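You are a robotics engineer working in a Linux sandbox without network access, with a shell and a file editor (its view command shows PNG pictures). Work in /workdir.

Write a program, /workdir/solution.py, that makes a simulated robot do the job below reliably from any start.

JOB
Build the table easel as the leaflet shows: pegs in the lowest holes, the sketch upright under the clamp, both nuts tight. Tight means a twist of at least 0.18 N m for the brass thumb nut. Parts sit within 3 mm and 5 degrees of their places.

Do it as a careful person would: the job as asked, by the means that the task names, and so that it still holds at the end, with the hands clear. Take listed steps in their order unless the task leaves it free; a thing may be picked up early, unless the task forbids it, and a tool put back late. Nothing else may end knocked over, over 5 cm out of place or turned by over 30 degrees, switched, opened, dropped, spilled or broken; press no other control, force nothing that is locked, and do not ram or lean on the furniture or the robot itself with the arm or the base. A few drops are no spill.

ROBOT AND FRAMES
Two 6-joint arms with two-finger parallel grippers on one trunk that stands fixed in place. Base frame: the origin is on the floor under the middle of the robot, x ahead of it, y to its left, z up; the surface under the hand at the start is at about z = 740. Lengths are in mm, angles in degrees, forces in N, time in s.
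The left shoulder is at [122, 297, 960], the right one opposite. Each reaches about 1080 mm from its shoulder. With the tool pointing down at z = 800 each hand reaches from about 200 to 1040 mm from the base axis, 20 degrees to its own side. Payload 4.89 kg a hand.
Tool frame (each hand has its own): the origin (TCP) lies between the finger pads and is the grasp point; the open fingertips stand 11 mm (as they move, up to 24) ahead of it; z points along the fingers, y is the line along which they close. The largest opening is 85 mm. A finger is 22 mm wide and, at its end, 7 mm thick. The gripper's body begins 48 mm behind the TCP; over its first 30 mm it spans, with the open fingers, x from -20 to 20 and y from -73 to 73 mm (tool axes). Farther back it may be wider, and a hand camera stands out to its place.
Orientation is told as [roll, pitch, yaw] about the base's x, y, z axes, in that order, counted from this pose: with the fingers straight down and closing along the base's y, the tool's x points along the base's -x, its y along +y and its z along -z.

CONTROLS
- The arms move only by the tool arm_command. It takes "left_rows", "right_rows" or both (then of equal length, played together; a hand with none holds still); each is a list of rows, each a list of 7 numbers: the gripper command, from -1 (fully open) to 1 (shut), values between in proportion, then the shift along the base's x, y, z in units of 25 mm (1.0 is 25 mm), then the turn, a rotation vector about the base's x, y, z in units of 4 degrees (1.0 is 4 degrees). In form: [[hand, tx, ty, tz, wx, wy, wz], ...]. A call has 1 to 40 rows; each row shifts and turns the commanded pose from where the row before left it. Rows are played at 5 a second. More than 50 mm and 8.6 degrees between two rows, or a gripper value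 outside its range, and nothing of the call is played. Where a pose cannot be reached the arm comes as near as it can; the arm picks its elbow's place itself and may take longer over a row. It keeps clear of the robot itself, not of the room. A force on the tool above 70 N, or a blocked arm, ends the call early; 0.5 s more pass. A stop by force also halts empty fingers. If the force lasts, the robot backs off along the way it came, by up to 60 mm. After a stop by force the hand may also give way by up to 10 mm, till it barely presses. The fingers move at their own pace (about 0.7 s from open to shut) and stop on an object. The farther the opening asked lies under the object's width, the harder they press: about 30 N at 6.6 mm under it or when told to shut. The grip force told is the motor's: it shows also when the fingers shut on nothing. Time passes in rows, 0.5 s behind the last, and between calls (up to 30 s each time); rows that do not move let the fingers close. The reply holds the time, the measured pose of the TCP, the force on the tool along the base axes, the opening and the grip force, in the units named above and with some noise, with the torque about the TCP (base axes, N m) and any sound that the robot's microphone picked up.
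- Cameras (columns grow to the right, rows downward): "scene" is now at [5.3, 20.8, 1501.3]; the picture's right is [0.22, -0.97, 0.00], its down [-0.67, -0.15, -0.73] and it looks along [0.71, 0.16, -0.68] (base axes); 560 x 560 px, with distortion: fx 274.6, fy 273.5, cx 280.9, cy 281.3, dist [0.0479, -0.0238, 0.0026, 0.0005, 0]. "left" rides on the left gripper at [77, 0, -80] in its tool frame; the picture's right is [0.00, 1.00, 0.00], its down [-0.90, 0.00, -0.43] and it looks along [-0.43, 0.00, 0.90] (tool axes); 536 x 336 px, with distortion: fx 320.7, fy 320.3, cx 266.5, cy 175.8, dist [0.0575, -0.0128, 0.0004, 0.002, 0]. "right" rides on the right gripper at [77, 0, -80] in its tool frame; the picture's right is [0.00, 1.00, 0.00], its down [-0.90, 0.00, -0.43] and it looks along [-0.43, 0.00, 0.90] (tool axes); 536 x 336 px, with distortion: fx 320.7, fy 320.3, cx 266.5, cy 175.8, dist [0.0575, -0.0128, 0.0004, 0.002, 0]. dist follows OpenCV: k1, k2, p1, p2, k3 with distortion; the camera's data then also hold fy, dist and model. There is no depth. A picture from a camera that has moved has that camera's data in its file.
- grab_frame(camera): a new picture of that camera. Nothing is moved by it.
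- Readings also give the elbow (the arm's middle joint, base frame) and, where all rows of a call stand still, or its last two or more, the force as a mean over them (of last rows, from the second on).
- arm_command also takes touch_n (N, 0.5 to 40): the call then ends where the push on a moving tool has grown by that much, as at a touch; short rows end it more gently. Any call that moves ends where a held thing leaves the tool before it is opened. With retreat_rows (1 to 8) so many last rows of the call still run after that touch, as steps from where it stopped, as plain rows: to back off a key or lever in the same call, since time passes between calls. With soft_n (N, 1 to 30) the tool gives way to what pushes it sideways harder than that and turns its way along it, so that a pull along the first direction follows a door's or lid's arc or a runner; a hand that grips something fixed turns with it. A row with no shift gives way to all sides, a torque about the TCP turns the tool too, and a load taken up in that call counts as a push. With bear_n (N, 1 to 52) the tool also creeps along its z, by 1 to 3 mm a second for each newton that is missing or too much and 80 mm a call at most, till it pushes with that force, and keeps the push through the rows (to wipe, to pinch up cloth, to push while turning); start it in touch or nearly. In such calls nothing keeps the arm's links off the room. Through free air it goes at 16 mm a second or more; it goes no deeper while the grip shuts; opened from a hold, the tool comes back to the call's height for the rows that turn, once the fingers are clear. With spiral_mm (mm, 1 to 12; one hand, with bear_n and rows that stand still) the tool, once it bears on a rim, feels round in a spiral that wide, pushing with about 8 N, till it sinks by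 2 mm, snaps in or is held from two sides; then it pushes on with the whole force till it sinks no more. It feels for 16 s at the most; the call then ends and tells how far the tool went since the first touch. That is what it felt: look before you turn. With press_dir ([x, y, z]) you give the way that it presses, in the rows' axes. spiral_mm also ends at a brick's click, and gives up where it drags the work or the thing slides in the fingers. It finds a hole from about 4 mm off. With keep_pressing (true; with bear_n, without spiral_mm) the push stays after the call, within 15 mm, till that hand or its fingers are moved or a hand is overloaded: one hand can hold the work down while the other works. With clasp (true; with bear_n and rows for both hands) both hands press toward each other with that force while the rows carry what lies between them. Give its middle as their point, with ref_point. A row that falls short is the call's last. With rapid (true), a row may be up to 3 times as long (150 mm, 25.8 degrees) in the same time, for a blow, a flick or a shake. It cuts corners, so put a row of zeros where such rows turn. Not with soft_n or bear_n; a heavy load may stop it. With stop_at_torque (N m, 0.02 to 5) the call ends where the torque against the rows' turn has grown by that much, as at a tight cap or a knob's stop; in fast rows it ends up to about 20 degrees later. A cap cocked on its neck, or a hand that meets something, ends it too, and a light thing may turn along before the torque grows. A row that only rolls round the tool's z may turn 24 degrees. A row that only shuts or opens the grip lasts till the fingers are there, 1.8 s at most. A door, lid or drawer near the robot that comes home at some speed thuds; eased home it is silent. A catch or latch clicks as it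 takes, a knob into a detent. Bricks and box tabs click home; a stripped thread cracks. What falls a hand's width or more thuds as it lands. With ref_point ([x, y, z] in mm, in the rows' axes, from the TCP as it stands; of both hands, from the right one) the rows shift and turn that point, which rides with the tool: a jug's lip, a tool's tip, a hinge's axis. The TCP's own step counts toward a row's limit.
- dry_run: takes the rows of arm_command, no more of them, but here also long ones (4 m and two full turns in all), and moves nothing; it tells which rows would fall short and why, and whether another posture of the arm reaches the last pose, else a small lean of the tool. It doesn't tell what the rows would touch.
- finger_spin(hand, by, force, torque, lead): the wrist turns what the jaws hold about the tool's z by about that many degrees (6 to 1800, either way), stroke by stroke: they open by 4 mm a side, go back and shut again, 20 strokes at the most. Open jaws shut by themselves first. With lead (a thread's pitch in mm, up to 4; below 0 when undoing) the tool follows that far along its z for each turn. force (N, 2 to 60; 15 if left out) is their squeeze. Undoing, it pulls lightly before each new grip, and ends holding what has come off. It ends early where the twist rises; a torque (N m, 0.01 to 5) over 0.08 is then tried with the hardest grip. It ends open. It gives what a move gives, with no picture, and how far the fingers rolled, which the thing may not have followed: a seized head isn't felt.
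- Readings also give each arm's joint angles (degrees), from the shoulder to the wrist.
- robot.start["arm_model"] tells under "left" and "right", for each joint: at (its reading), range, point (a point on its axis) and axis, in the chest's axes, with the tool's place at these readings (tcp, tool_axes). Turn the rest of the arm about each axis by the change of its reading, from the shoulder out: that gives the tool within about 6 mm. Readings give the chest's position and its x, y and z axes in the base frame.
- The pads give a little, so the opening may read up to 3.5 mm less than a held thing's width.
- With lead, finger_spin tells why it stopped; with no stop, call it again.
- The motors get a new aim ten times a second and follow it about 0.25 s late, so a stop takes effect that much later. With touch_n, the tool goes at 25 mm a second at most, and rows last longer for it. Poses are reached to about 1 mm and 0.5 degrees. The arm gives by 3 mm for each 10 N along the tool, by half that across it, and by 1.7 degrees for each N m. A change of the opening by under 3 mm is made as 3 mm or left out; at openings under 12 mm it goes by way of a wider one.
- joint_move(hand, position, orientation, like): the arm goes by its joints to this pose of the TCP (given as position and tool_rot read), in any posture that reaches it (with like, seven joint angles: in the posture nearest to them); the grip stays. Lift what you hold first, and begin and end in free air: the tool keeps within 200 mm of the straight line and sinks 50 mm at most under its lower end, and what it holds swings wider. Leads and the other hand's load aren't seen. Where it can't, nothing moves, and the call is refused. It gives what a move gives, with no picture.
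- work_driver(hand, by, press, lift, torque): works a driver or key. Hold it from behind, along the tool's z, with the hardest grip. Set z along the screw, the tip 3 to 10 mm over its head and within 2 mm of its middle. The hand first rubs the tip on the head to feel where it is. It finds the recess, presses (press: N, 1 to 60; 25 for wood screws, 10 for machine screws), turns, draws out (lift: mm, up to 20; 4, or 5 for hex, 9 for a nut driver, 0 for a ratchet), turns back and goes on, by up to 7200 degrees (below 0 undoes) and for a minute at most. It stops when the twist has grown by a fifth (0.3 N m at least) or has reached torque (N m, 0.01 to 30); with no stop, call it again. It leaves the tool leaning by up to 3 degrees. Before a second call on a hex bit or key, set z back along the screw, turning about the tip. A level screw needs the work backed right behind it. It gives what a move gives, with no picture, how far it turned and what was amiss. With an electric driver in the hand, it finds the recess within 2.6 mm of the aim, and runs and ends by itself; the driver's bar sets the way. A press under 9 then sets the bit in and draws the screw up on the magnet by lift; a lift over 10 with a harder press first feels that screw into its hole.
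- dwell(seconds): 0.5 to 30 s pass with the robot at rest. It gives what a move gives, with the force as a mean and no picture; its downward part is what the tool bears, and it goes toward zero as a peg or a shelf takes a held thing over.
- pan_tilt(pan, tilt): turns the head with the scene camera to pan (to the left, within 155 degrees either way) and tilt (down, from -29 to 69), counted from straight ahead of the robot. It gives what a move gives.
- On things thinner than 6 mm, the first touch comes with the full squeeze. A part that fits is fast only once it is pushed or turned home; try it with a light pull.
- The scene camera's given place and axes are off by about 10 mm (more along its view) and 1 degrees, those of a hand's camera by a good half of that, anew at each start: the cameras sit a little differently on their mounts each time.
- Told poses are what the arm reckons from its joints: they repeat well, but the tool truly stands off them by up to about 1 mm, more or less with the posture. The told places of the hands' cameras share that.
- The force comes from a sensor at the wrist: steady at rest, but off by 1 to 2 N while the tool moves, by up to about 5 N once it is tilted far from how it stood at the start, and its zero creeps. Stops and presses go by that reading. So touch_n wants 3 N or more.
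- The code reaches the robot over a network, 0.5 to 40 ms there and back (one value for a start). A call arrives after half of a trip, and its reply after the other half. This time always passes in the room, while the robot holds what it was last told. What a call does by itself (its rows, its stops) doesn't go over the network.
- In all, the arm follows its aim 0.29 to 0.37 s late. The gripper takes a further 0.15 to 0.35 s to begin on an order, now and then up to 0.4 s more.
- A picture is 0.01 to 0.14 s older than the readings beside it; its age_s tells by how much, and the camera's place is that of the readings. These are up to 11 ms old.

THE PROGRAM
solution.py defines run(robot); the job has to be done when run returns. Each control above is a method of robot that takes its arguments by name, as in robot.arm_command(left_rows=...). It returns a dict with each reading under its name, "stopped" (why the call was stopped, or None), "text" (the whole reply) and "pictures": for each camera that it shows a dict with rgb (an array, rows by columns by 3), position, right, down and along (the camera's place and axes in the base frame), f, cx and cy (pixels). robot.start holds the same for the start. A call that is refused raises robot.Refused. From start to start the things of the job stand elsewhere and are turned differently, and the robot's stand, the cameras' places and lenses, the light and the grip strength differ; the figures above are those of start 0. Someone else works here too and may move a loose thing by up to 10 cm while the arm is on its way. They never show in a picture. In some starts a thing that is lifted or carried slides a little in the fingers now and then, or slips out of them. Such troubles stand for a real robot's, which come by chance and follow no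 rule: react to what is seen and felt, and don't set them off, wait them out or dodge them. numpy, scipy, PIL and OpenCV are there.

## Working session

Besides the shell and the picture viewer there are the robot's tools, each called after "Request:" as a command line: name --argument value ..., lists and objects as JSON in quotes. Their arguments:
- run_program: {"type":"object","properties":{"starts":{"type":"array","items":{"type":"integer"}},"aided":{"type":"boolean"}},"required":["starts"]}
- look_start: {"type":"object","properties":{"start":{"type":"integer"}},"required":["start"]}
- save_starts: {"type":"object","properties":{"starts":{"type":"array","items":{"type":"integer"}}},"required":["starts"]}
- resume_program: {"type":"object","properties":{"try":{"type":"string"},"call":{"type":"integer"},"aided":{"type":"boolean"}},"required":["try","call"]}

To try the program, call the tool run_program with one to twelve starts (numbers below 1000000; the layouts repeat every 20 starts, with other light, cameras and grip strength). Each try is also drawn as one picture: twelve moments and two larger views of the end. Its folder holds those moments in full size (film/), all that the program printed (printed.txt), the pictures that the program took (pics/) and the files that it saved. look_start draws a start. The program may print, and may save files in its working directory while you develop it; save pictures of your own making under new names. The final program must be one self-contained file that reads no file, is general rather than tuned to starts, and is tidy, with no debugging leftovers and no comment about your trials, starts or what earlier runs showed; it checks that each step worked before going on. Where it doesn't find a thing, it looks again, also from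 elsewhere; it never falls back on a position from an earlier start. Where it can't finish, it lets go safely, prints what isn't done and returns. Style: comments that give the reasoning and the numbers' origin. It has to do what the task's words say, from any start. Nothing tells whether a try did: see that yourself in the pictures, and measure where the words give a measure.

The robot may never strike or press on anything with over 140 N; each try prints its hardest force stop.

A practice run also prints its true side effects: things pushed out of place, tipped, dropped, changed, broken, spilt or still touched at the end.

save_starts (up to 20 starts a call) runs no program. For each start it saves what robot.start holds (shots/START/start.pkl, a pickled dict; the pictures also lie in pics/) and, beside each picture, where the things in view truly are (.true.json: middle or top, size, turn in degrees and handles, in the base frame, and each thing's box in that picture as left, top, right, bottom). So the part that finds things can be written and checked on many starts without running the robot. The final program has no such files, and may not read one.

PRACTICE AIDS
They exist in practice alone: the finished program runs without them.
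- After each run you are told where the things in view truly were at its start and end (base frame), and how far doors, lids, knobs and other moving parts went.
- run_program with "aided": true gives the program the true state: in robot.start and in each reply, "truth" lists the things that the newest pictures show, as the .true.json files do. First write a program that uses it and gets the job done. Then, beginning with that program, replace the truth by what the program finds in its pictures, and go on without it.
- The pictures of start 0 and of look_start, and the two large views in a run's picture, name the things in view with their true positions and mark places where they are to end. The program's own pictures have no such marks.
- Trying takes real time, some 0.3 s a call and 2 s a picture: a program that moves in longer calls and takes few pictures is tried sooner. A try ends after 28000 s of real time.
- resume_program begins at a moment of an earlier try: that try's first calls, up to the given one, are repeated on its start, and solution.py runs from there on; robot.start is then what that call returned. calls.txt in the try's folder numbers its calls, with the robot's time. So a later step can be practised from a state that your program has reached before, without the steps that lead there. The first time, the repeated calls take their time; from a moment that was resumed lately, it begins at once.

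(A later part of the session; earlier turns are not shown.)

Request:
resume_program --try "010_start34" --call 84

```text
start 34: the program ran to its end; ended at 140 s after 20 calls; force stops 0; side effects: ez peg0 is still touched; picture: runs/011_start34/film.png
truly, at the start (base frame, mm): easel base middle [650.0, 87.0, 770.0], turned -92.0 degrees; canvas ledge middle [590.0, 346.0, 749.0], turned -88.0 degrees; sketched canvas middle [666.0, -290.0, 811.0], turned -109.0 degrees; canvas clamp middle [675.0, 341.0, 749.0], turned -100.0 degrees; top rail middle [761.0, 340.0, 746.0], turned -96.0 degrees; steel water cup middle [472.0, 29.0, 765.0], turned -60.0 degrees; easel upright middle [452.0, 242.0, 748.0], turned 11.0 degrees; ledge peg middle [813.0, -24.0, 764.0], turned -92.0 degrees; brass washer middle [500.0, -222.0, 769.0], turned -93.0 degrees; easel upright middle [526.0, 317.0, 748.0], turned -3.0 degrees; ledge peg middle [866.0, -50.0, 764.0], turned 180.0 degrees; brass washer middle [497.0, -277.0, 769.0], turned -93.0 degrees; brass thumb nut middle [489.0, -351.0, 767.0], turned -93.0 degrees; brass thumb nut middle [545.0, -354.0, 767.0], turned -93.0 degrees; small parts block middle [520.0, -293.0, 754.0], turned -93.0 degrees; canvas holder middle [666.0, -290.0, 755.0], turned -109.0 degrees
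truly, at the end (base frame, mm): easel base middle [651.0, 87.0, 770.0], turned -93.0 degrees; canvas ledge middle [590.0, 346.0, 749.0], turned -88.0 degrees; sketched canvas middle [666.0, -290.0, 811.0], turned -109.0 degrees; canvas clamp middle [675.0, 341.0, 749.0], turned -100.0 degrees; top rail middle [761.0, 340.0, 746.0], turned -96.0 degrees; steel water cup middle [472.0, 29.0, 765.0], turned -60.0 degrees; easel upright middle [697.0, 144.0, 889.0], turned -93.0 degrees; ledge peg middle [670.0, 146.0, 831.0], turned 81.0 degrees; brass washer middle [500.0, -222.0, 769.0], turned -93.0 degrees; easel upright middle [695.0, 25.0, 888.0], turned -93.0 degrees; ledge peg middle [866.0, -50.0, 764.0], turned 180.0 degrees; brass thumb nut middle [489.0, -351.0, 767.0], turned -93.0 degrees; easel leaflet middle [916.0, 231.0, 873.0], turned -95.0 degrees; canvas holder middle [666.0, -290.0, 755.0], turned -109.0 degrees
8 [ 0.2  -0.    7.77 -0.07  0.1   0.21] [1.16 2.84 5.26] [ 0.16 -0.41  0.21]  
   fit [-0.14 -0.43  1.23 -0.1  -0.03 -0.06] sd [0.15 0.11 0.25 0.16 0.1  0.07] n 374 ok 0.84
6 [ 0.12 -0.17  6.26 -0.07  0.1   0.21] [1.66 3.79 6.34] [ 0.2  -0.45  0.29]  
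   fit [-0.15 -0.45  1.27 -0.1  -0.02 -0.07] sd [0.15 0.11 0.25 0.16 0.1  0.07] n 374 ok 0.83
4 [-0.03 -0.25  4.36 -0.08  0.1   0.26] [1.71 4.53 7.22] [ 0.22 -0.4   0.29]  
   fit [-0.15 -0.44  1.25 -0.09 -0.04 -0.12] sd [0.15 0.12 0.25 0.16 0.1  0.07] n 374 ok 0.82
2 [ 0.02 -0.27  3.02 -0.27  0.09  0.19] [1.51 2.91 9.26] [ 0.23 -0.53  0.32]  
   fit [-0.47 -0.05  1.16 -0.15 -0.02 -0.34] sd [0.15 0.12 0.25 0.16 0.1  0.07] n 364 ok 0.82
0 [-0.26 -0.25  1.55 -0.17  0.09  0.22] [ 1.19  3.09 11.35] [ 0.2  -0.48  0.24]  
   fit [-0.47 -0.06  1.22 -0.15 -0.04 -0.62] sd [0.15 0.12 0.25 0.16 0.1  0.07] n 374 ok 0.80
-2 [-0.25 -0.29  0.55 -0.17 -0.01  0.22] [ 1.07  3.35 12.89] [ 0.21 -0.47  0.25]  
   fit [-0.54 -0.07  1.26 -0.13 -0.07 -0.82] sd [0.15 0.12 0.25 0.17 0.1  0.07] n 374 ok 0.81
-4 [-0.46 -0.36 -0.53 -0.07 -0.    0.21] [-0.3   4.38 14.32] [ 0.24 -0.43  0.29]  
   fit [-0.58  0.13  1.12 -0.19 -0.04 -1.07] sd [0.15 0.12 0.25 0.17 0.1  0.07] n 375 ok 0.79
-2 [-0.55 -0.24 -0.54 -0.17  0.09  0.22] [0.67 3.11 9.72] [ 0.21 -0.48  0.27]  
0 [-0.59 -0.15 -0.37 -0.08  0.3   0.21] [0.39 4.12 5.04] [ 0.22 -0.56  0.3 ]  
2 [-0.57 -0.04 -0.27 -0.08  0.3   0.21] [0.75 3.5  2.05] [ 0.21 -0.57  0.32]  
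4 [-0.5   0.29  0.1  -0.17  0.3   0.13] [ 0.52  1.76 -3.64] [ 0.22 -0.66  0.37]  
6 [ 0.    0.11  2.4  -0.26  0.1   0.09] [ 0.36  0.59 -2.94] [ 0.2  -0.47  0.31]  
   fit [-0.74 -0.13  1.27 -0.16 -0.03 -0.23] sd [0.15 0.12 0.24 0.16 0.1  0.07] n 379 ok 0.82
```

```bash
cd /workdir/dev; cat >> x_common.py <<'EOF'
def settle(a,T,n=3,tol=0.35,rest=1):
    aim=T.copy()
    for i in range(n):
        a.line(aim,rest=rest); e=T[:3,3]-a.pose[:3,3]
        if np.linalg.norm(e)<tol: break
        aim=moved(aim,e)
    return aim[:3,3]-T[:3,3]
EOF
cat > x3.py <<'EOF'
def run(robot):
    W=room34(robot); L,R=W.arms; R.mount=FIXR
    US=SHAPES['upright']; PS=SHAPES['peg']
    base=shift(650.21,86.48,741.75)@rz(-92.45)
    ups=[base@FEET@shift(s*SPAN) for s in (-1,1)]
    G=shift(0,0,42)@DOWN@ry(-22)@shift(0,0,-8)
    W.travel(L,lookat(L,apply(ups[0],(0,-20,LOW_HOLE)),P((0,0,0),(0,-40,-92)),220))
    for k,peg in enumerate(W.pegs[:1]):
        R.opening=36
        obs=W.obstacles(R,[peg])
        sc={y:W.room_along(R,[peg.pose@rz(y)@G@shift(0,0,-d) for d in (50,25,0)],obs,36,table=False) for y in range(0,360,20)}
        yaw=max(sc,key=sc.get)
        Pg=peg.pose@rz(yaw); Pg[2,3]=base[2,3]
        W.travel(R,Pg@G@shift(0,0,-50))
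        v=R.look(); Pg=fit1([v],PS,Pg,Pg,[5,5,.3,1e-3,1e-3,1e-3]); cv2.imwrite(f'b{k}_pre.png',draw(v,[(PS,Pg)]))
        settle(R,Pg@G); v2=R.look(); Pg=fit1([v,v2],PS,Pg,Pg,[5,5,1,1e-3,1e-3,1e-3]); cv2.imwrite(f'b{k}_pre2.png',draw(v2,[(PS,Pg)]))
        R.jaws(0); show(R,'shut'); peg.pose=Pg; grab(R,peg); H=peg.held; print(untwist(inv(H)@inv(G)))
        v3=R.look()
        R.line(moved(R.aim,(0,0,60)))
        v4=R.look(); H=inv(R.pose)@fit1([v4],PS,R.pose@H,R.pose@shift(0,0,12),[1,1,1,.3,.3,.3]); cv2.imwrite(f'b{k}_lift.png',draw(v4,[(PS,R.pose@H)]))
        U=ups[k]; goal=U@shift(0,8,LOW_HOLE)@rx(90)
        roll=max((90,270),key=lambda r:-(goal@rz(r)@inv(H))[2,2]); goal=goal@rz(roll)
        W.travel(R,goal@shift(0,0,50)@inv(H)); R.line(goal@shift(0,0,22)@inv(H))
        v5=v=R.look(); U=fit1([v],US,U,U,[1,1,2,.5,.5,.5],placed(PS,R.pose@H)+placed(SHAPES['base'],base))
        H=inv(R.pose)@fit1([v],PS,R.pose@H,R.pose@shift(0,0,12),[1,1,1,.3,.3,.3])
        cv2.imwrite(f'b{k}_front.png',draw(v,[(PS,R.pose@H),(US,U),(SHAPES['base'],base)]))
        pickle.dump([{k:q for k,q in v.__dict__.items() if k!='tones'} for v in (v2,v3,v4,v5)],open('pegviews.pkl','wb'))
        snap(L,f'b{k}_side0')
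        goal=U@shift(0,8,LOW_HOLE)@rx(90)@rz(roll)
        print('goal',untwist(goal).tolist(),'H',untwist(H).tolist())
        off=settle(R,goal@shift(0,0,18)@inv(H),rest=3); f0=R.force; t0=R.torque; print('off',off)
        for h in (17,16,15,14,13,12,11,10,8,6,4,2,0,-2):
            R.line(moved(goal@shift(0,0,h)@inv(H),off),rest=3); f=goal[:3,:3].T@(R.force-f0)
            print(h,untwist(inv(goal)@R.pose@H),f,goal[:3,:3].T@(R.torque-t0),R.reply['left_contact_force'])
            if h in (10,4,-2):
                v=snap(L,f'b{k}_side{h}'); fit1([v],SHAPES['base'],W.base.pose,W.base.pose,[5,5,2,1,1,3],W.solids([W.base]))
        snap(R,f'b{k}_in',[(PS,R.pose@H),(US,U),(SHAPES['base'],base)])
EOF
python3 build.py x_common.py x3.py
```

```text
898 lines
```

Request:
resume_program --try "006_start34" --call 62

```text
start 34: the program ran to its end; ended at 136 s after 36 calls; force stops 0; side effects: ez peg0 is still touched; picture: runs/012_start34/film.png
truly, at the start (base frame, mm): easel base middle [650.0, 87.0, 770.0], turned -92.0 degrees; canvas ledge middle [590.0, 346.0, 749.0], turned -88.0 degrees; sketched canvas middle [666.0, -290.0, 811.0], turned -109.0 degrees; canvas clamp middle [675.0, 341.0, 749.0], turned -100.0 degrees; top rail middle [761.0, 340.0, 746.0], turned -96.0 degrees; steel water cup middle [472.0, 29.0, 765.0], turned -60.0 degrees; easel upright middle [452.0, 242.0, 748.0], turned 11.0 degrees; ledge peg middle [813.0, -24.0, 764.0], turned -92.0 degrees; brass washer middle [500.0, -222.0, 769.0], turned -93.0 degrees; easel upright middle [526.0, 317.0, 748.0], turned -3.0 degrees; ledge peg middle [866.0, -50.0, 764.0], turned 180.0 degrees; brass washer middle [497.0, -277.0, 769.0], turned -93.0 degrees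; brass thumb nut middle [489.0, -351.0, 767.0], turned -93.0 degrees; brass thumb nut middle [545.0, -354.0, 767.0], turned -93.0 degrees; small parts block middle [520.0, -293.0, 754.0], turned -93.0 degrees; canvas holder middle [666.0, -290.0, 755.0], turned -109.0 degrees
truly, at the end (base frame, mm): easel base middle [651.0, 87.0, 770.0], turned -92.0 degrees; canvas ledge middle [590.0, 346.0, 749.0], turned -88.0 degrees; sketched canvas middle [666.0, -290.0, 811.0], turned -109.0 degrees; canvas clamp middle [675.0, 341.0, 749.0], turned -100.0 degrees; top rail middle [761.0, 340.0, 746.0], turned -96.0 degrees; steel water cup middle [472.0, 29.0, 765.0], turned -60.0 degrees; easel upright middle [701.0, 146.0, 888.0], turned -92.0 degrees; ledge peg middle [672.0, 147.0, 832.0], turned 79.0 degrees; easel upright middle [695.0, 25.0, 888.0], turned -92.0 degrees; ledge peg middle [866.0, -50.0, 764.0], turned 180.0 degrees; brass thumb nut middle [545.0, -354.0, 767.0], turned -93.0 degrees; easel leaflet middle [916.0, 231.0, 873.0], turned -95.0 degrees; canvas holder middle [666.0, -290.0, 755.0], turned -109.0 degrees
8 -0.75 -0.08  0.   -0.    0.  ] sd [0.42 0.1  0.29 0.   0.   0.  ] n 78 ok 0.90
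   fit [ 0.71 -0.24 -0.91  0.   -0.    0.  ] sd [0.52 0.07 0.32 0.   0.   0.  ] n 158 ok 0.83
shut t 100.8 [809.8 -27.6 791.5] F [-0.1  0.  -0.4] T [ 0.02  0.03 -0.06] w 13.7 38.8 None []
[-0.98  0.06  1.32 -0.28  0.1   0.09]
   fit [ 0.13 -0.09 -0.13  0.02  0.   -0.01] sd [0.46 0.19 0.55 0.29 0.3  0.3 ] n 40 ok 0.60
   fit [ 0.56  0.43 -0.51 -0.33  0.16  0.03] sd [0.28 0.65 0.53 0.4  0.17 0.5 ] n 73 ok 0.99
   fit [ 0.21  0.2  -0.2   0.01  0.01 -0.  ] sd [0.45 0.22 0.54 0.29 0.29 0.3 ] n 39 ok 0.77
goal [695.8226779963314, 143.82834431137942, 827.6681680639535, -114.0288535351821, 2.2337115193238866, 136.68152341445673] H [15.666008137631934, 0.03695324794321664, 48.19785115172819, 0.187932000699514, -158.08489074034705, 0.3171113181352957]
off [ 0.03  1.07 -0.62]
17 [ 0.22 -0.59 16.27 -0.55  0.04  0.23] [-0.85  0.21  0.35] [-0.04 -0.09  0.  ] [0.6, 0.5, -2.9]
16 [ 0.02 -0.63 15.19 -0.55  0.04  0.23] [-1.39 -0.91  0.19] [ 0.1  -0.17  0.06] [0.3, 0.6, -3.1]
15 [-0.32 -0.77 14.45 -0.55  0.04  0.23] [-1.51 -0.51  0.09] [ 0.09 -0.11  0.06] [0.6, 0.4, -3.0]
14 [-0.28 -0.6  14.01 -0.46  0.14  0.21] [-3.14  0.26  2.29] [ 0.09 -0.01  0.05] [0.3, 0.5, -3.1]
13 [-0.29 -0.79 13.89 -0.56  0.24  0.23] [-3.54 -0.22  2.89] [ 0.11 -0.02  0.06] [0.3, 0.6, -3.0]
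12 [-0.43 -0.74 12.61 -0.55  0.14  0.23] [-3.58  0.22  3.8 ] [ 0.08 -0.02  0.05] [0.6, 0.4, -2.8]
11 [-0.49 -0.78 11.69 -0.56  0.24  0.23] [-3.39  0.49  3.14] [ 0.07 -0.02  0.05] [0.5, 0.6, -3.1]
10 [-0.45 -0.92 10.77 -0.56  0.24  0.23] [-3.13  0.61  3.49] [0.05 0.03 0.03] [0.3, 0.5, -3.1]
   fit [ 1.47 -0.37  0.98 -0.07 -0.2  -0.14] sd [0.27 0.1  0.21 0.12 0.11 0.07] n 390 ok 0.81
8 [-0.15 -0.88  9.72 -0.46  0.14  0.26] [-3.6   1.29  5.38] [ 0.01 -0.03  0.02] [0.5, 0.3, -2.8]
6 [-0.31 -0.86  7.72 -0.46  0.14  0.26] [-3.76  1.49  5.61] [-0.   -0.04 -0.01] [0.6, 0.4, -3.0]
4 [-0.47 -0.85  5.71 -0.46  0.14  0.26] [-2.47  2.    5.45] [-0.04 -0.01 -0.  ] [0.4, 0.4, -3.0]
   fit [ 1.36 -0.29  0.99 -0.12 -0.18 -0.17] sd [0.27 0.1  0.21 0.12 0.12 0.07] n 379 ok 0.81
2 [-0.34 -0.72  4.13 -0.36  0.24  0.25] [-3.01  2.01  5.85] [0.04 0.07 0.02] [0.6, 0.7, -3.1]
0 [-0.12 -1.11  1.61 -0.46  0.04  0.26] [-2.02  1.52  5.69] [ 0.06 -0.02  0.02] [1.0, 0.4, -3.0]
-2 [-0.61 -1.07 -0.06 -0.55  0.14  0.17] [-2.81  0.21  5.79] [-0.03  0.03  0.  ] [0.7, 0.3, -3.0]
   fit [ 1.29 -0.07  0.98 -0.08 -0.18 -0.27] sd [0.27 0.11 0.21 0.12 0.12 0.08] n 379 ok 0.77
```

```bash
cd /workdir; tail -3 runs/012_start34/calls.txt; cd dev; cat > x4.py <<'EOF'
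def run(robot):
    W=room34(robot); L,R=W.arms; R.mount=FIXR; R.opening=0
    goal=twist([695.8226779963314, 143.82834431137942, 827.6681680639535, -114.0288535351821, 2.2337115193238866, 136.68152341445673])
    H=twist([15.666008137631934, 0.03695324794321664, 48.19785115172819, 0.187932000699514, -158.08489074034705, 0.3171113181352957])
    def go(d):
        T=R.aim.copy(); T[:3,3]+=goal[:3,:3]@d; R.line(T,rest=3)
        print(d,untwist(inv(goal)@R.pose@H)[:3],goal[:3,:3].T@np.array(R.reply['right_mean force']))
    go([0,0,0]); go([0,0,1.5])
    for d in ([-.7,0,0],[-.7,0,0],[.7,0,0],[0,.7,0],[0,0,2],[0,0,2],[0,0,2],[0,0,2],[0,0,2],[0,0,-2],[0,0,-2],[0,0,-2],[0,0,-2],[0,0,-2],[0,0,-2],[0,0,-2],[0,0,-2],[0,0,-2]): go(d)
    v=L.look(); fit1([v],SHAPES['base'],W.base.pose,W.base.pose,[5,5,2,1,1,3],W.solids([W.base]))
    for d in [[0,0,2]]*1: go(d)
    R.jaws(30); go([0,0,0]); go([0,0,30]); snap(R,'out')
EOF
python3 build.py x_common.py x4.py
```

```text
96 135.7 s arm_command
97 135.7 s grab_frame
98 135.8 s grab_frame
873 lines
```

Request:
resume_program --try "012_start34" --call 97

```text
start 34: the program ran to its end; ended at 170 s after 26 calls; force stops 0; side effects: none; picture: runs/013_start34/film.png
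truly, at the start (base frame, mm): easel base middle [650.0, 87.0, 770.0], turned -92.0 degrees; canvas ledge middle [590.0, 346.0, 749.0], turned -88.0 degrees; sketched canvas middle [666.0, -290.0, 811.0], turned -109.0 degrees; canvas clamp middle [675.0, 341.0, 749.0], turned -100.0 degrees; top rail middle [761.0, 340.0, 746.0], turned -96.0 degrees; steel water cup middle [472.0, 29.0, 765.0], turned -60.0 degrees; easel upright middle [452.0, 242.0, 748.0], turned 11.0 degrees; ledge peg middle [813.0, -24.0, 764.0], turned -92.0 degrees; brass washer middle [500.0, -222.0, 769.0], turned -93.0 degrees; easel upright middle [526.0, 317.0, 748.0], turned -3.0 degrees; ledge peg middle [866.0, -50.0, 764.0], turned 180.0 degrees; brass washer middle [497.0, -277.0, 769.0], turned -93.0 degrees; brass thumb nut middle [489.0, -351.0, 767.0], turned -93.0 degrees; brass thumb nut middle [545.0, -354.0, 767.0], turned -93.0 degrees; small parts block middle [520.0, -293.0, 754.0], turned -93.0 degrees; canvas holder middle [666.0, -290.0, 755.0], turned -109.0 degrees
truly, at the end (base frame, mm): easel base middle [655.0, 90.0, 770.0], turned -95.0 degrees; canvas ledge middle [590.0, 346.0, 749.0], turned -88.0 degrees; sketched canvas middle [666.0, -290.0, 811.0], turned -109.0 degrees; canvas clamp middle [675.0, 341.0, 749.0], turned -100.0 degrees; top rail middle [761.0, 340.0, 746.0], turned -96.0 degrees; steel water cup middle [472.0, 29.0, 765.0], turned -60.0 degrees; easel upright middle [706.0, 146.0, 888.0], turned -95.0 degrees; ledge peg middle [679.0, 147.0, 832.0], turned 79.0 degrees; easel upright middle [696.0, 26.0, 888.0], turned -95.0 degrees; ledge peg middle [866.0, -50.0, 764.0], turned 180.0 degrees; brass thumb nut middle [545.0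, -354.0, 767.0], turned -93.0 degrees; easel leaflet middle [916.0, 231.0, 873.0], turned -95.0 degrees; canvas holder middle [666.0, -290.0, 755.0], turned -109.0 degrees
[0, 0, 0] [-0.63 -1.07 -0.16] [0.29 2.81 6.47]
[0, 0, 1.5] [-0.61 -1.17 -0.05] [0.76 3.5  4.01]
[-0.7, 0, 0] [-0.62 -1.09 -0.15] [0.69 3.43 4.05]
[-0.7, 0, 0] [-0.73 -1.09 -0.11] [2.35 3.31 3.71]
[0.7, 0, 0] [-0.73 -1.09 -0.11] [2.35 3.28 3.65]
[0, 0.7, 0] [-0.63 -0.86 -0.17] [1.33 1.68 3.49]
[0, 0, 2] [-0.47 -0.74  0.72] [2.43 2.34 0.24]
[0, 0, 2] [-0.43 -0.3   1.5 ] [ 1.96  2.64 -3.05]
[0, 0, 2] [-0.33 -0.23  3.23] [ 2.9   1.27 -3.05]
[0, 0, 2] [ 0.04 -0.03  5.29] [ 2.34  1.73 -3.6 ]
[0, 0, 2] [ 0.29 -0.33  7.19] [ 2.81  0.99 -2.99]
[0, 0, -2] [ 0.14 -0.36  7.06] [ 4.29  1.89 -0.47]
[0, 0, -2] [-0.38 -0.43  5.82] [3.26 3.18 2.78]
[0, 0, -2] [-0.49 -0.8   4.  ] [2.92 3.38 4.92]
[0, 0, -2] [-0.74 -0.85  2.62] [2.45 1.9  5.56]
[0, 0, -2] [-1.22 -0.43  0.68] [2.2  1.71 5.16]
[0, 0, -2] [-1.57 -0.51 -0.8 ] [1.2  2.66 6.51]
[0, 0, -2] [-1.74 -0.92 -3.4 ] [1.54 1.61 6.54]
[0, 0, -2] [-2.11 -0.88 -4.86] [1.92 0.96 6.43]
[0, 0, -2] [-2.29 -1.   -7.07] [-0.02  1.88  8.37]
   fit [-1.96  3.68  0.96  0.02 -0.24 -2.53] sd [0.3  0.11 0.22 0.18 0.12 0.1 ] n 389 ok 0.63
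[0, 0, 2] [-2.02 -0.97 -6.74] [1.16 0.69 2.81]
[0, 0, 0] [ 0.06  0.24 -7.07] [3.17 2.16 0.24]
[0, 0, 30] [-0.59  0.17 22.86] [2.93 2.6  0.6 ]
```

```bash
cd /workdir/dev
cat ../shots/0/pics/000_scene.true.json | head -c 1200; cat > layouts.py <<'EOF'
import json,glob,numpy as np
def truth(s):
    out=[]
    for f in glob.glob(f'/workdir/shots/{s}/pics/*.true.json'):
        d=json.load(open(f)); d=d if isinstance(d,list) else d.get('things',d)
        for t in d:
            m=t.get('middle',t.get('top'))
            if not any(o['name']==t['name'] and np.allclose(o.get('middle',o.get('top')),m,atol=2) for o in out): out.append(t)
    return out
EOF
python3 -c "
from layouts import *
for t in truth(0): print(t)
"
```

```text
{"time_s": 0.0, "things": [{"name": "easel base", "centre": [752.0, 100.0, 770.0], "size": [240.0, 160.0, 61.0], "yaw": 88.0, "tilt": 0, "foot_top_z": [740.0, 801.0], "box": [267, 270, 338, 314]}, {"name": "canvas ledge", "centre": [644.0, 440.0, 749.0], "size": [200.0, 50.0, 18.0], "yaw": -88.0, "tilt": 0, "foot_top_z": [740.0, 758.0], "box": [181, 285, 237, 305]}, {"name": "sketched canvas", "centre": [778.0, -161.0, 811.0], "size": [178.0, 16.0, 127.0], "yaw": -98.0, "tilt": 0, "foot_top_z": [748.0, 875.0], "box": [349, 266, 410, 307]}, {"name": "canvas clamp", "centre": [729.0, 328.0, 749.0], "size": [164.0, 50.0, 18.0], "yaw": -80.0, "tilt": 0, "foot_top_z": [740.0, 758.0], "box": [223, 277, 267, 291]}, {"name": "top rail", "centre": [807.0, 420.0, 746.0], "size": [170.0, 24.0, 12.0], "yaw": -88.0, "tilt": 0, "foot_top_z": [740.0, 752.0], "box": [210, 263, 251, 275]}, {"name": "steel water cup", "centre": [534.0, 151.0, 765.0], "size": [48.0, 47.0, 50.0], "yaw": -10.0, "tilt": 0, "foot_top_z": [740.0, 790.0], "box": [269, 320, 283, 340]}, {"name":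 "easel upright", "centre": [515.0, 489.0, 748.0], "size": [22.0, 16.0, 257.0], "yaw": 4.0, "tilt": 90, "foot_top_z": [740.0, 756.0]Traceback (most recent call last):
  File "<string>", line 3, in <module>
    for t in truth(0): print(t)
             ~~~~~^^^
  File "/workdir/dev/layouts.py", line 8, in truth
    if not any(o['name']==t['name'] and np.allclose(o.get('middle',o.get('top')),m,atol=2) for o in out): out.append(t)
           ~~~^^^^^^^^^^^^^^^^^^^^^^^^^^^^^^^^^^^^^^^^^^^^^^^^^^^^^^^^^^^^^^^^^^^^^^^^^^^^^^^^^^^^^^^^^^
  File "/workdir/dev/layouts.py", line 8, in <genexpr>
    if not any(o['name']==t['name'] and np.allclose(o.get('middle',o.get('top')),m,atol=2) for o in out): out.append(t)
                                        ~~~~~~~~~~~^^^^^^^^^^^^^^^^^^^^^^^^^^^^^^^^^^^^^^^
    res = all(isclose(a, b, rtol=rtol, atol=atol, equal_nan=equal_nan))
              ~~~~~~~^^^^^^^^^^^^^^^^^^^^^^^^^^^^^^^^^^^^^^^^^^^^^^^^^
    result = (less_equal(abs(x - y), atol + rtol * abs(y))
                             ~~^~~
TypeError: unsupported operand type(s) for -: 'NoneType' and 'NoneType'
```

```bash
cd /workdir/dev; cat > layouts.py <<'EOF'
import json,glob,numpy as np
def truth(s):
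    out=[]
    for f in glob.glob(f'/workdir/shots/{s}/pics/*.true.json'):
        for t in json.load(open(f))['things']:
            if not any(o['name']==t['name'] and np.allclose(o['centre'],t['centre'],atol=2) for o in out): out.append(t)
    return out
if __name__=='__main__':
    import cv2
    ims=[]
    for s in range(20):
        im=np.full((290,400,3),255,np.uint8); k=1/3
        px=lambda p:(int(200-(p[1]-30)*k),int(280-(p[0]-330)*k))
        for x in range(400,1101,100): cv2.line(im,px((x,-600)),px((x,650)),(225,225,225) if x!=600 else (160,160,160))
        cv2.line(im,px((300,0)),px((1200,0)),(160,160,160))
        for t in truth(s):
            c=np.array(t['centre'][:2]); a=np.radians(t['yaw']); w,d,h=t['size']
            if t['name']=='easel upright': d=h
            if 'leaflet' in t['name']: d=165
            u=np.array([np.cos(a),np.sin(a)]); v=np.array([-u[1],u[0]])
            col={'easel base':(0,100,200),'steel water cup':(0,0,0),'ledge peg':(0,0,255),'sketched canvas':(200,0,0),'canvas ledge':(0,150,0),'canvas clamp':(150,150,0),'top rail':(150,0,150)}.get(t['name'],(100,100,100))
            cv2.polylines(im,[np.array([px(c+i*u*w/2+j*v*d/2) for i,j in((-1,-1),(1,-1),(1,1),(-1,1))])],True,col,1)
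            if t['name'] in('easel base','canvas ledge','canvas clamp','sketched canvas'): cv2.line(im,px(c),px(c-v*(d/2+15)),col,1)
        cv2.putText(im,str(s),(5,20),0,.6,(0,0,0),2); cv2.rectangle(im,(0,0),(399,289),(0,0,0)); ims.append(im)
    cv2.imwrite('/workdir/m0.png',np.vstack([np.hstack(ims[i:i+4]) for i in range(0,20,4)]))
EOF
python3 layouts.py
```

```text
(no output)
```

View /workdir/m0.png

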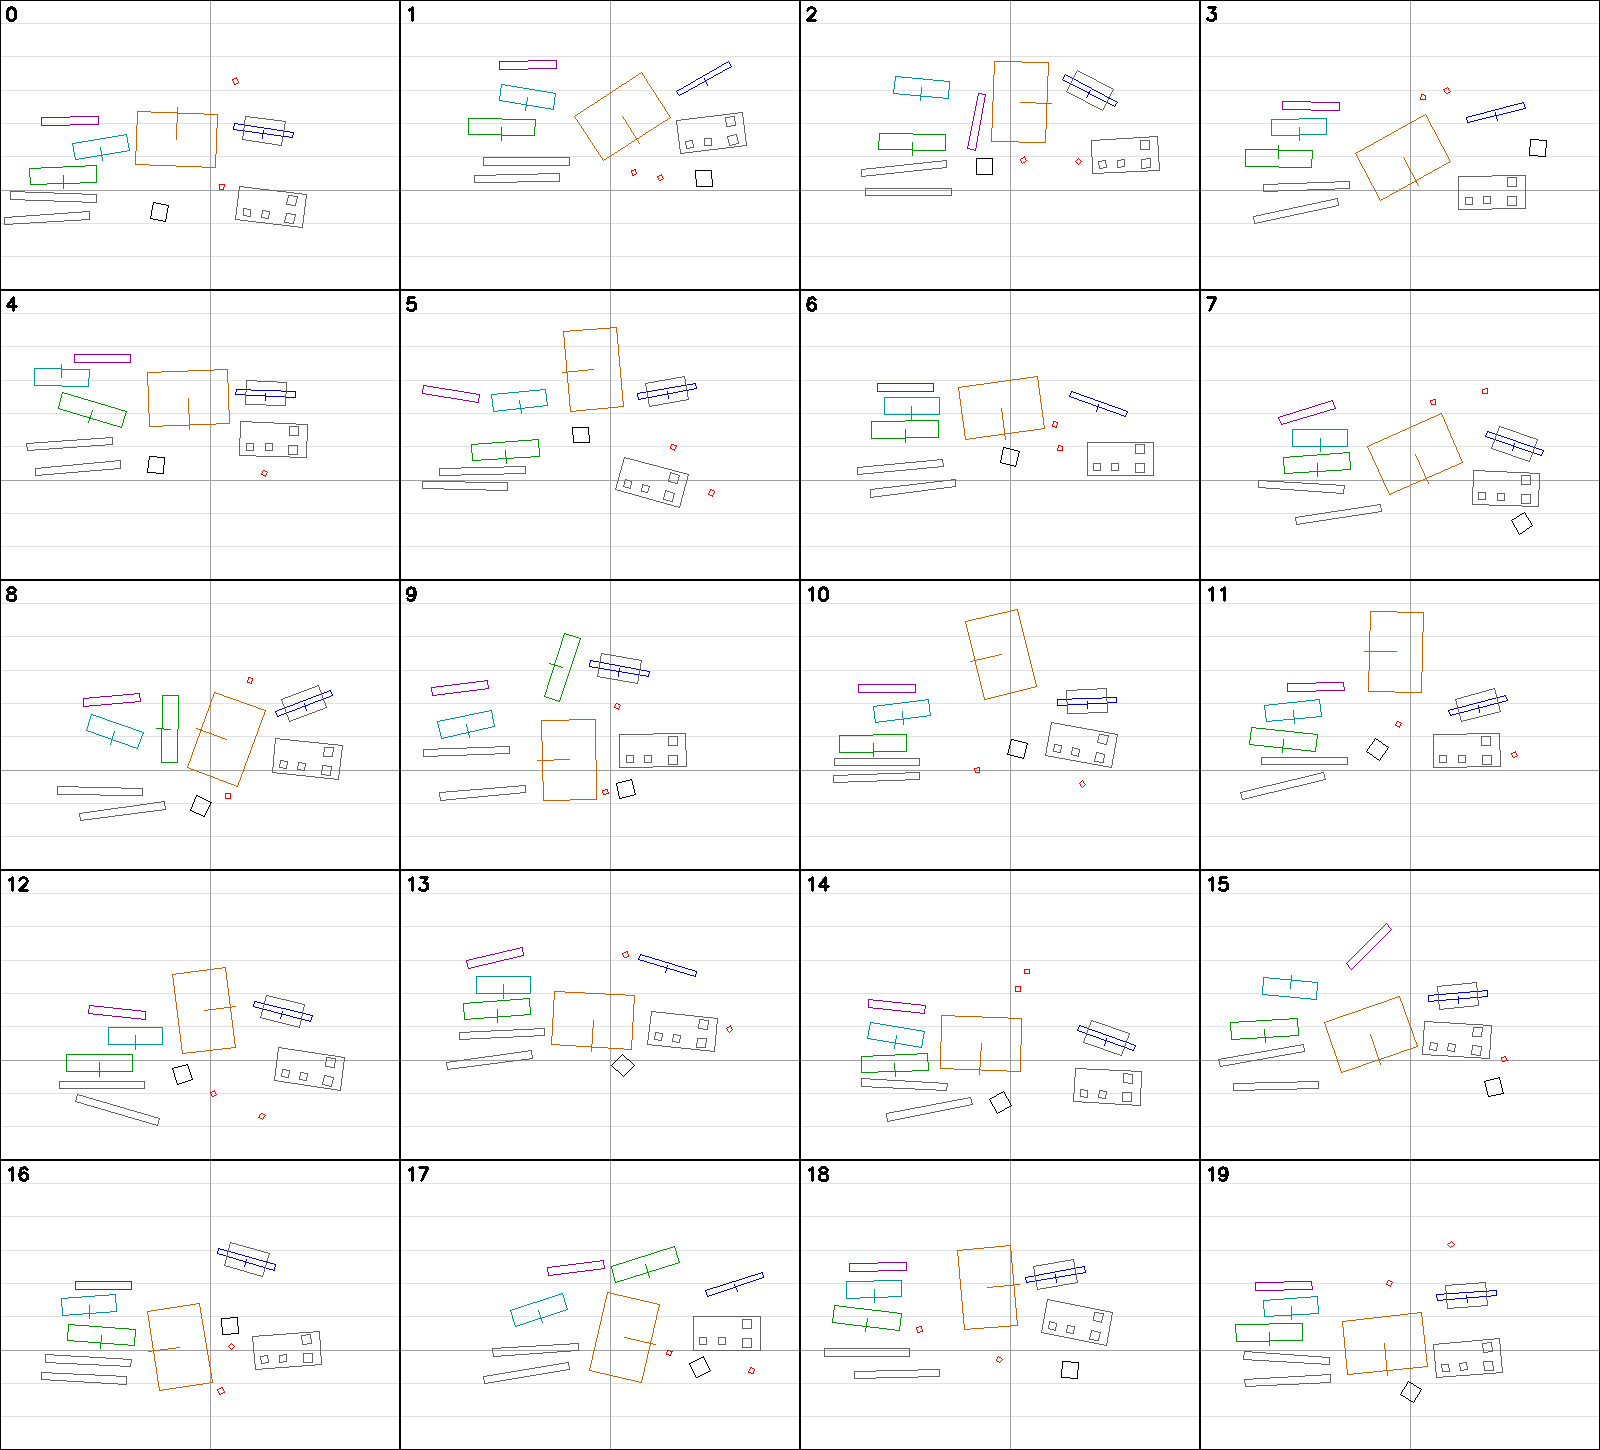

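```bash
cd /workdir/dev
python3 -c "
import pickle,numpy as np
for s in range(20):
    d=pickle.load(open(f'/workdir/shots/{s}/start.pkl','rb')); print(s,d['left_position'],d['left_tool_rot'],d['right_position'],d['right_tool_rot'],d['chest position'])
print(np.array(d['arm_model']['left']['range']).tolist(),np.array(d['arm_model']['right']['range']).tolist())
from mont import mont
mont([f'/workdir/shots/{s}/pics/000_scene.png' for s in range(20)],'/workdir/m0.png',5,0.85,False,(90,130,520,440))
"
```

```text
0 [533.7, 508.6, 1076.5] [0.0, 0.1, 0.1] [604.5, -28.5, 995.0] [0.0, 0.0, 0.0] [0.1, 0.1, 959.9]
1 [518.5, 212.5, 1076.1] [0.0, -0.1, 0.2] [514.5, -223.0, 1072.4] [0.1, -0.1, 0.0] [0.1, -0.1, 960.0]
2 [654.2, 328.6, 1071.4] [0.0, 0.0, 0.0] [621.7, -158.4, 1012.3] [0.0, 0.0, 0.0] [-0.2, 0.1, 959.9]
3 [599.8, 352.9, 1070.1] [-0.1, 0.1, 0.2] [556.3, -66.8, 1083.6] [0.0, 0.1, 0.1] [-0.1, -0.0, 959.9]
4 [602.0, 399.0, 1028.1] [0.0, 0.0, 0.0] [550.5, -101.4, 991.5] [0.0, 0.1, 0.1] [0.0, -0.1, 959.8]
5 [520.2, 318.9, 1061.1] [0.0, 0.0, 0.0] [604.6, -159.9, 1058.0] [0.0, 0.0, 0.0] [-0.1, -0.1, 960.1]
6 [612.9, 441.1, 1010.7] [0.0, 0.0, 0.0] [534.8, -168.8, 1083.3] [0.0, 0.1, -0.1] [-0.1, -0.2, 960.0]
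7 [584.5, 267.5, 1036.6] [-0.1, 0.1, 0.2] [664.2, -166.4, 1003.7] [0.0, 0.0, 0.0] [0.0, 0.0, 959.9]
8 [591.5, 402.0, 1047.0] [0.0, 0.0, 0.0] [531.3, -178.6, 1032.9] [0.0, 0.0, 0.0] [-0.0, -0.1, 959.9]
9 [536.6, 434.9, 1085.2] [0.0, 0.1, 0.0] [560.5, -19.5, 1008.7] [0.0, -0.1, 0.0] [0.1, -0.0, 959.9]
10 [511.4, 383.0, 1018.5] [0.0, 0.0, 0.0] [556.1, -70.9, 1024.2] [0.0, 0.0, 0.0] [0.0, -0.0, 960.0]
11 [597.3, 373.3, 1028.1] [0.0, -0.1, 0.0] [556.2, -69.1, 1061.2] [0.0, 0.0, 0.0] [-0.1, 0.1, 959.8]
12 [590.2, 357.3, 1026.7] [0.0, 0.0, 0.0] [648.5, -209.5, 1003.0] [0.0, 0.0, 0.0] [0.1, -0.0, 959.9]
13 [482.8, 284.7, 1082.9] [0.0, 0.0, -0.1] [555.7, -79.0, 1057.2] [0.0, -0.1, 0.1] [-0.1, 0.0, 959.9]
14 [576.6, 418.6, 1040.9] [0.0, 0.0, 0.0] [547.7, -119.9, 1075.9] [-0.1, 0.1, 0.0] [-0.0, -0.1, 960.1]
15 [473.8, 425.8, 1075.8] [0.0, 0.0, 0.0] [560.5, -11.3, 1017.2] [0.0, -0.1, 0.0] [-0.0, 0.0, 960.1]
16 [505.8, 385.3, 1008.2] [0.0, 0.0, 0.0] [617.6, -122.2, 1014.1] [0.0, 0.0, 0.0] [-0.0, 0.1, 959.9]
17 [523.5, 293.9, 1080.8] [0.0, 0.0, 0.0] [539.6, -152.4, 1054.4] [0.0, 0.0, 0.0] [-0.1, -0.0, 960.2]
18 [524.3, 370.3, 1039.0] [0.0, 0.0, 0.1] [559.5, -37.9, 1068.1] [0.0, 0.0, 0.0] [-0.1, 0.1, 960.1]
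19 [571.9, 484.7, 1055.1] [0.0, 0.0, 0.0] [634.3, -127.5, 995.2] [0.0, 0.0, 0.0] [-0.1, -0.2, 960.0]
[[-170.0, 170.0], [-95.0, 112.0], [0.0, 0.0], [2.0, 164.0], [-66.0, 273.0], [-170.0, 170.0], [-175.0, 175.0]] [[-170.0, 170.0], [-95.0, 112.0], [0.0, 0.0], [2.0, 164.0], [-66.0, 273.0], [-170.0, 170.0], [-175.0, 175.0]]
```

View /workdir/m0.png

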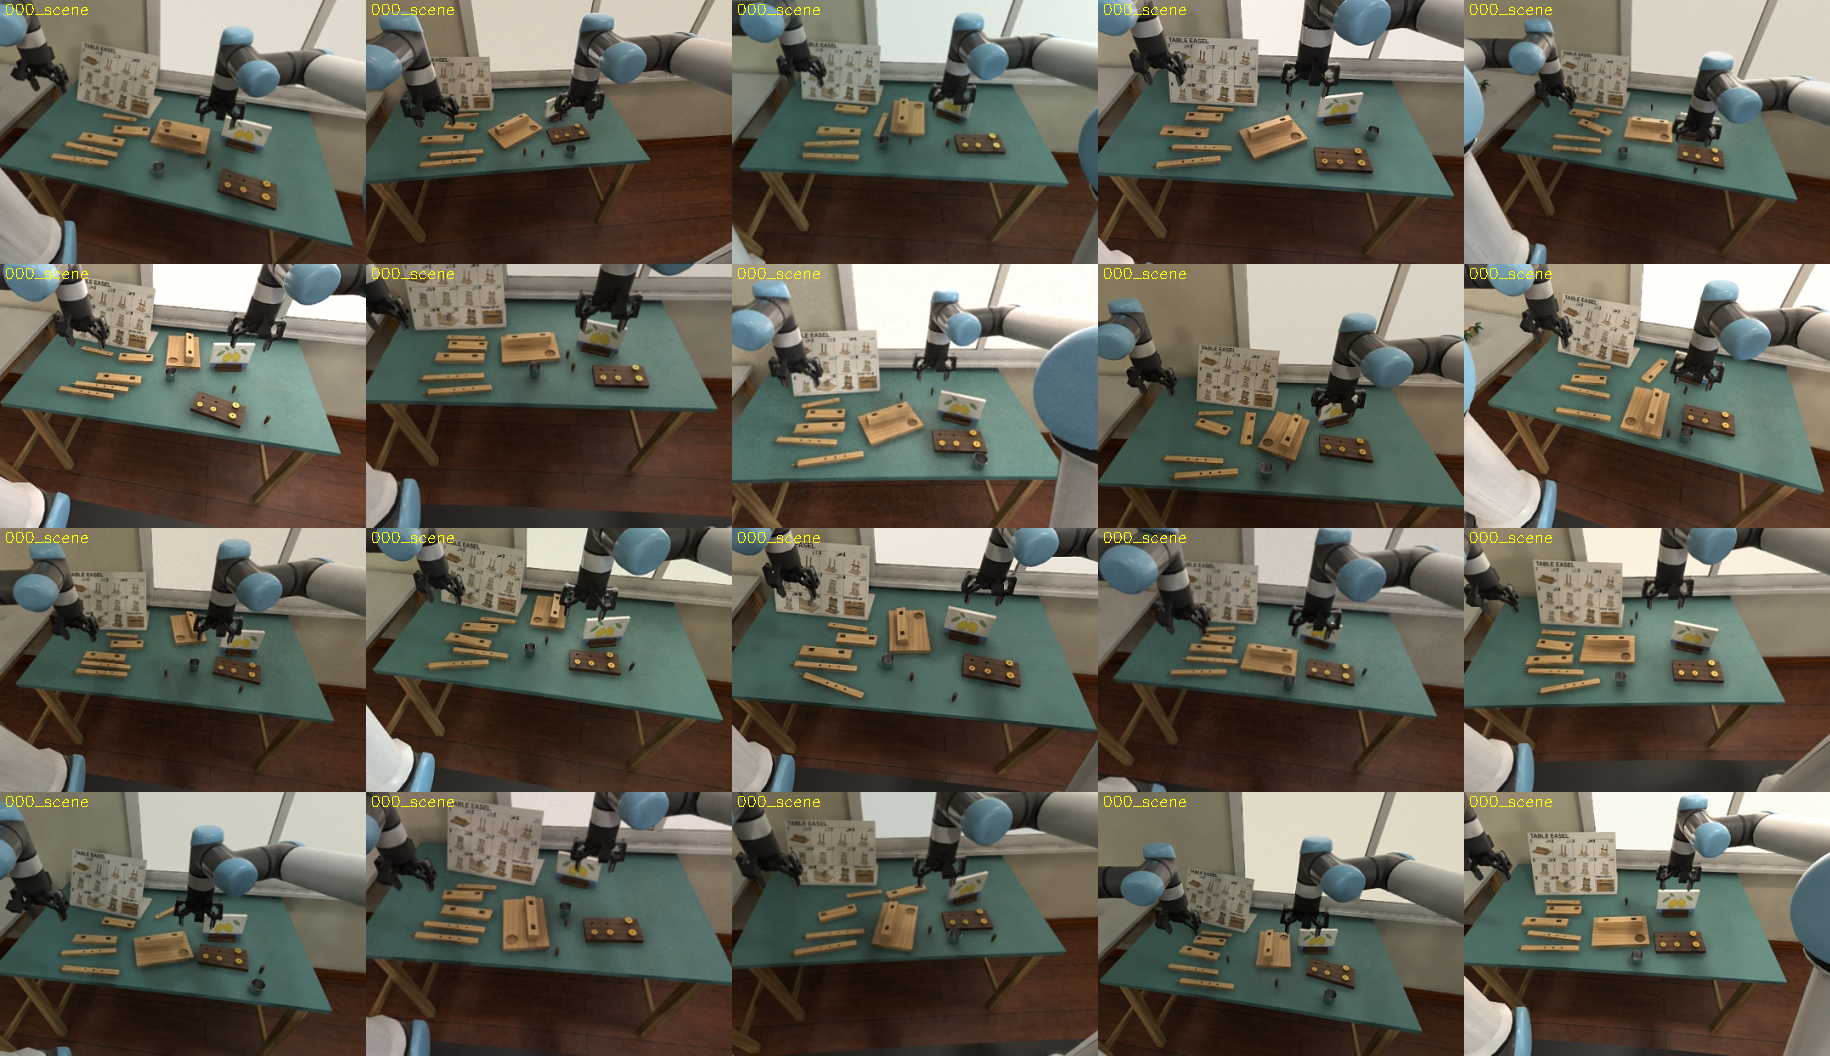

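```bash
cd /workdir/dev; cat > offline.py <<'EOF'
import pickle,glob,sys,os
class FakeRobot:
    class Refused(Exception): pass
    def __init__(s,n=0): s.start=pickle.load(open(f'/workdir/shots/{n}/start.pkl','rb'))
def load(*extra):
    g={}
    src=''.join(open(p).read() for p in sorted(glob.glob('/workdir/dev/p[0-9]*_*.py')))
    for e in extra: src+='\n\n'+open('/workdir/dev/'+e).read()
    open('/tmp/all_%d.py'%os.getpid(),'w').write(src)
    exec(compile(src,'/tmp/all_%d.py'%os.getpid(),'exec'),g); return g
EOF
cat > x5.py <<'EOF'
SURVEY=[(500,420,500,18,0,85),(690,400,480,0,0,50),(760,420,420,5,-75,85),(640,90,450,0,0,85),(480,70,480,18,0,50),(600,40,420,5,70,85)]
def survey_pose(a,x,y,h,pitch,yaw):
    T=rz(a.sign*yaw)@ry(pitch)@DOWN
    return moved(T,np.array([x,a.sign*y,740+h])-(T@CAMERA)[:3,3])
def run(robot):
    W=Room(robot); V=[]
    W.things.append(Thing('x',shift(1100,0,740),plain_shape((640,1600,275))))
    W.things.append(Thing('x',shift(600,0,740),plain_shape((400,1600,140))))
    L,R=W.arms
    W.travel(R,shift(480,-450,1150)@DOWN)
    for a in (L,R):
        for x,y,h,p,yaw,w in SURVEY:
            a.opening=w
            try: W.travel(a,survey_pose(a,x,y,h,p,yaw)); v=a.look(); v.side=a.side; V.append(v)
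            except Trouble as e: print(a.side,x,y,e)
        if a is L: W.travel(a,shift(480,450,1150)@DOWN)
    pickle.dump([{k:q for k,q in v.__dict__.items() if k!='tones'} for v in V],open('survey.pkl','wb'))
EOF
python3 -c "
from offline import *
globals().update(load('x_common.py','x5.py'))
W=Room(FakeRobot())
for a in W.arms:
  for x,y,h,p,yaw,w in SURVEY:
    T=survey_pose(a,x,y,h,p,yaw); q=a.posture(T); print(T[:3,3],(T@CAMERA)[:3,2],q and (q[0],a.slack(q[0])))
print(a.points, a.tool)
"; python3 build.py x_common.py x5.py
```

```text
[ 548.51  420.   1140.12] [ 0.13  0.   -0.99] (array([-13.75,   8.13,  78.98,  69.59,  94.21, -13.1 ]), np.float64(66.9767878184314))
[ 767.  400. 1140.] [ 0.43  0.   -0.9 ] (array([-9.29, 28.93, 53.72, 82.65, 90.  , -9.29]), np.float64(41.71917107720046))
[ 778.05  352.64 1073.59] [ 0.09 -0.34 -0.94] (array([ -3.68,  31.85,  58.81,  89.67,  94.9 , -78.64]), np.float64(46.80697008435001))
[ 717.   90. 1110.] [ 0.43  0.   -0.9 ] (array([16.18, 33.18, 51.49, 84.67, 90.  , 16.18]), np.float64(39.48908752801813))
[ 528.51   70.   1120.12] [ 0.13  0.   -0.99] (array([20.84, 19.95, 67.12, 70.19, 83.68, 19.9 ]), np.float64(55.12284703040825))
[ 623.85  105.53 1073.59] [ 0.12  0.33 -0.94] (array([15.27, 19.12, 77.62, 96.33, 85.01, 85.25]), np.float64(65.61519937683937))
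[ 548.51 -420.   1140.12] [ 0.13  0.   -0.99] (array([-13.78,   8.15,  78.96,  69.58,  94.22, -13.12]), np.float64(66.95960809808608))
[ 767. -400. 1140.] [ 0.43  0.   -0.9 ] (array([-9.31, 28.94, 53.7 , 82.63, 90.  , -9.31]), np.float64(41.69844895309117))
[ 778.05 -352.64 1073.59] [ 0.09  0.34 -0.94] (array([ -3.69,  31.86,  58.79,  89.66,  94.9 , -78.64]), np.float64(46.789012851011876))
[ 717.  -90. 1110.] [ 0.43  0.   -0.9 ] (array([16.16, 33.17, 51.5 , 84.66, 90.  , 16.16]), np.float64(39.50447587427283))
[ 528.51  -70.   1120.12] [ 0.13  0.   -0.99] (array([20.81, 19.95, 67.14, 70.18, 83.69, 19.88]), np.float64(55.136155154991116))
[ 623.85 -105.53 1073.59] [ 0.12 -0.33 -0.94] (array([15.24, 19.1 , 77.66, 96.33, 85.02, 85.23]), np.float64(65.65525974097397))
[[  60.1 -419.9  959.9]
 [   3.6 -294.   959.9]
 [ 221.8 -339.7 1344.7]
 [ 565.6 -185.4 1237. ]
 [ 513.6  -69.5 1237. ]
 [ 604.8  -28.5 1137. ]] [[ -1.   -0.   -0.  604.7]
 [ -0.    1.    0.  -28.5]
 [  0.    0.   -1.  994.9]
 [  0.    0.    0.    1. ]]
878 lines
```

```bash
cd /workdir/dev; sed -i 's/^SURVEY=.*/SURVEY=[(500,420,540,18,0,85),(690,400,520,0,0,50),(780,440,450,5,-75,85),(660,90,490,0,0,85),(480,70,520,18,0,50),(600,40,450,5,70,85)]/' x5.py; python3 build.py x_common.py x5.py
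```

```text
878 lines
```

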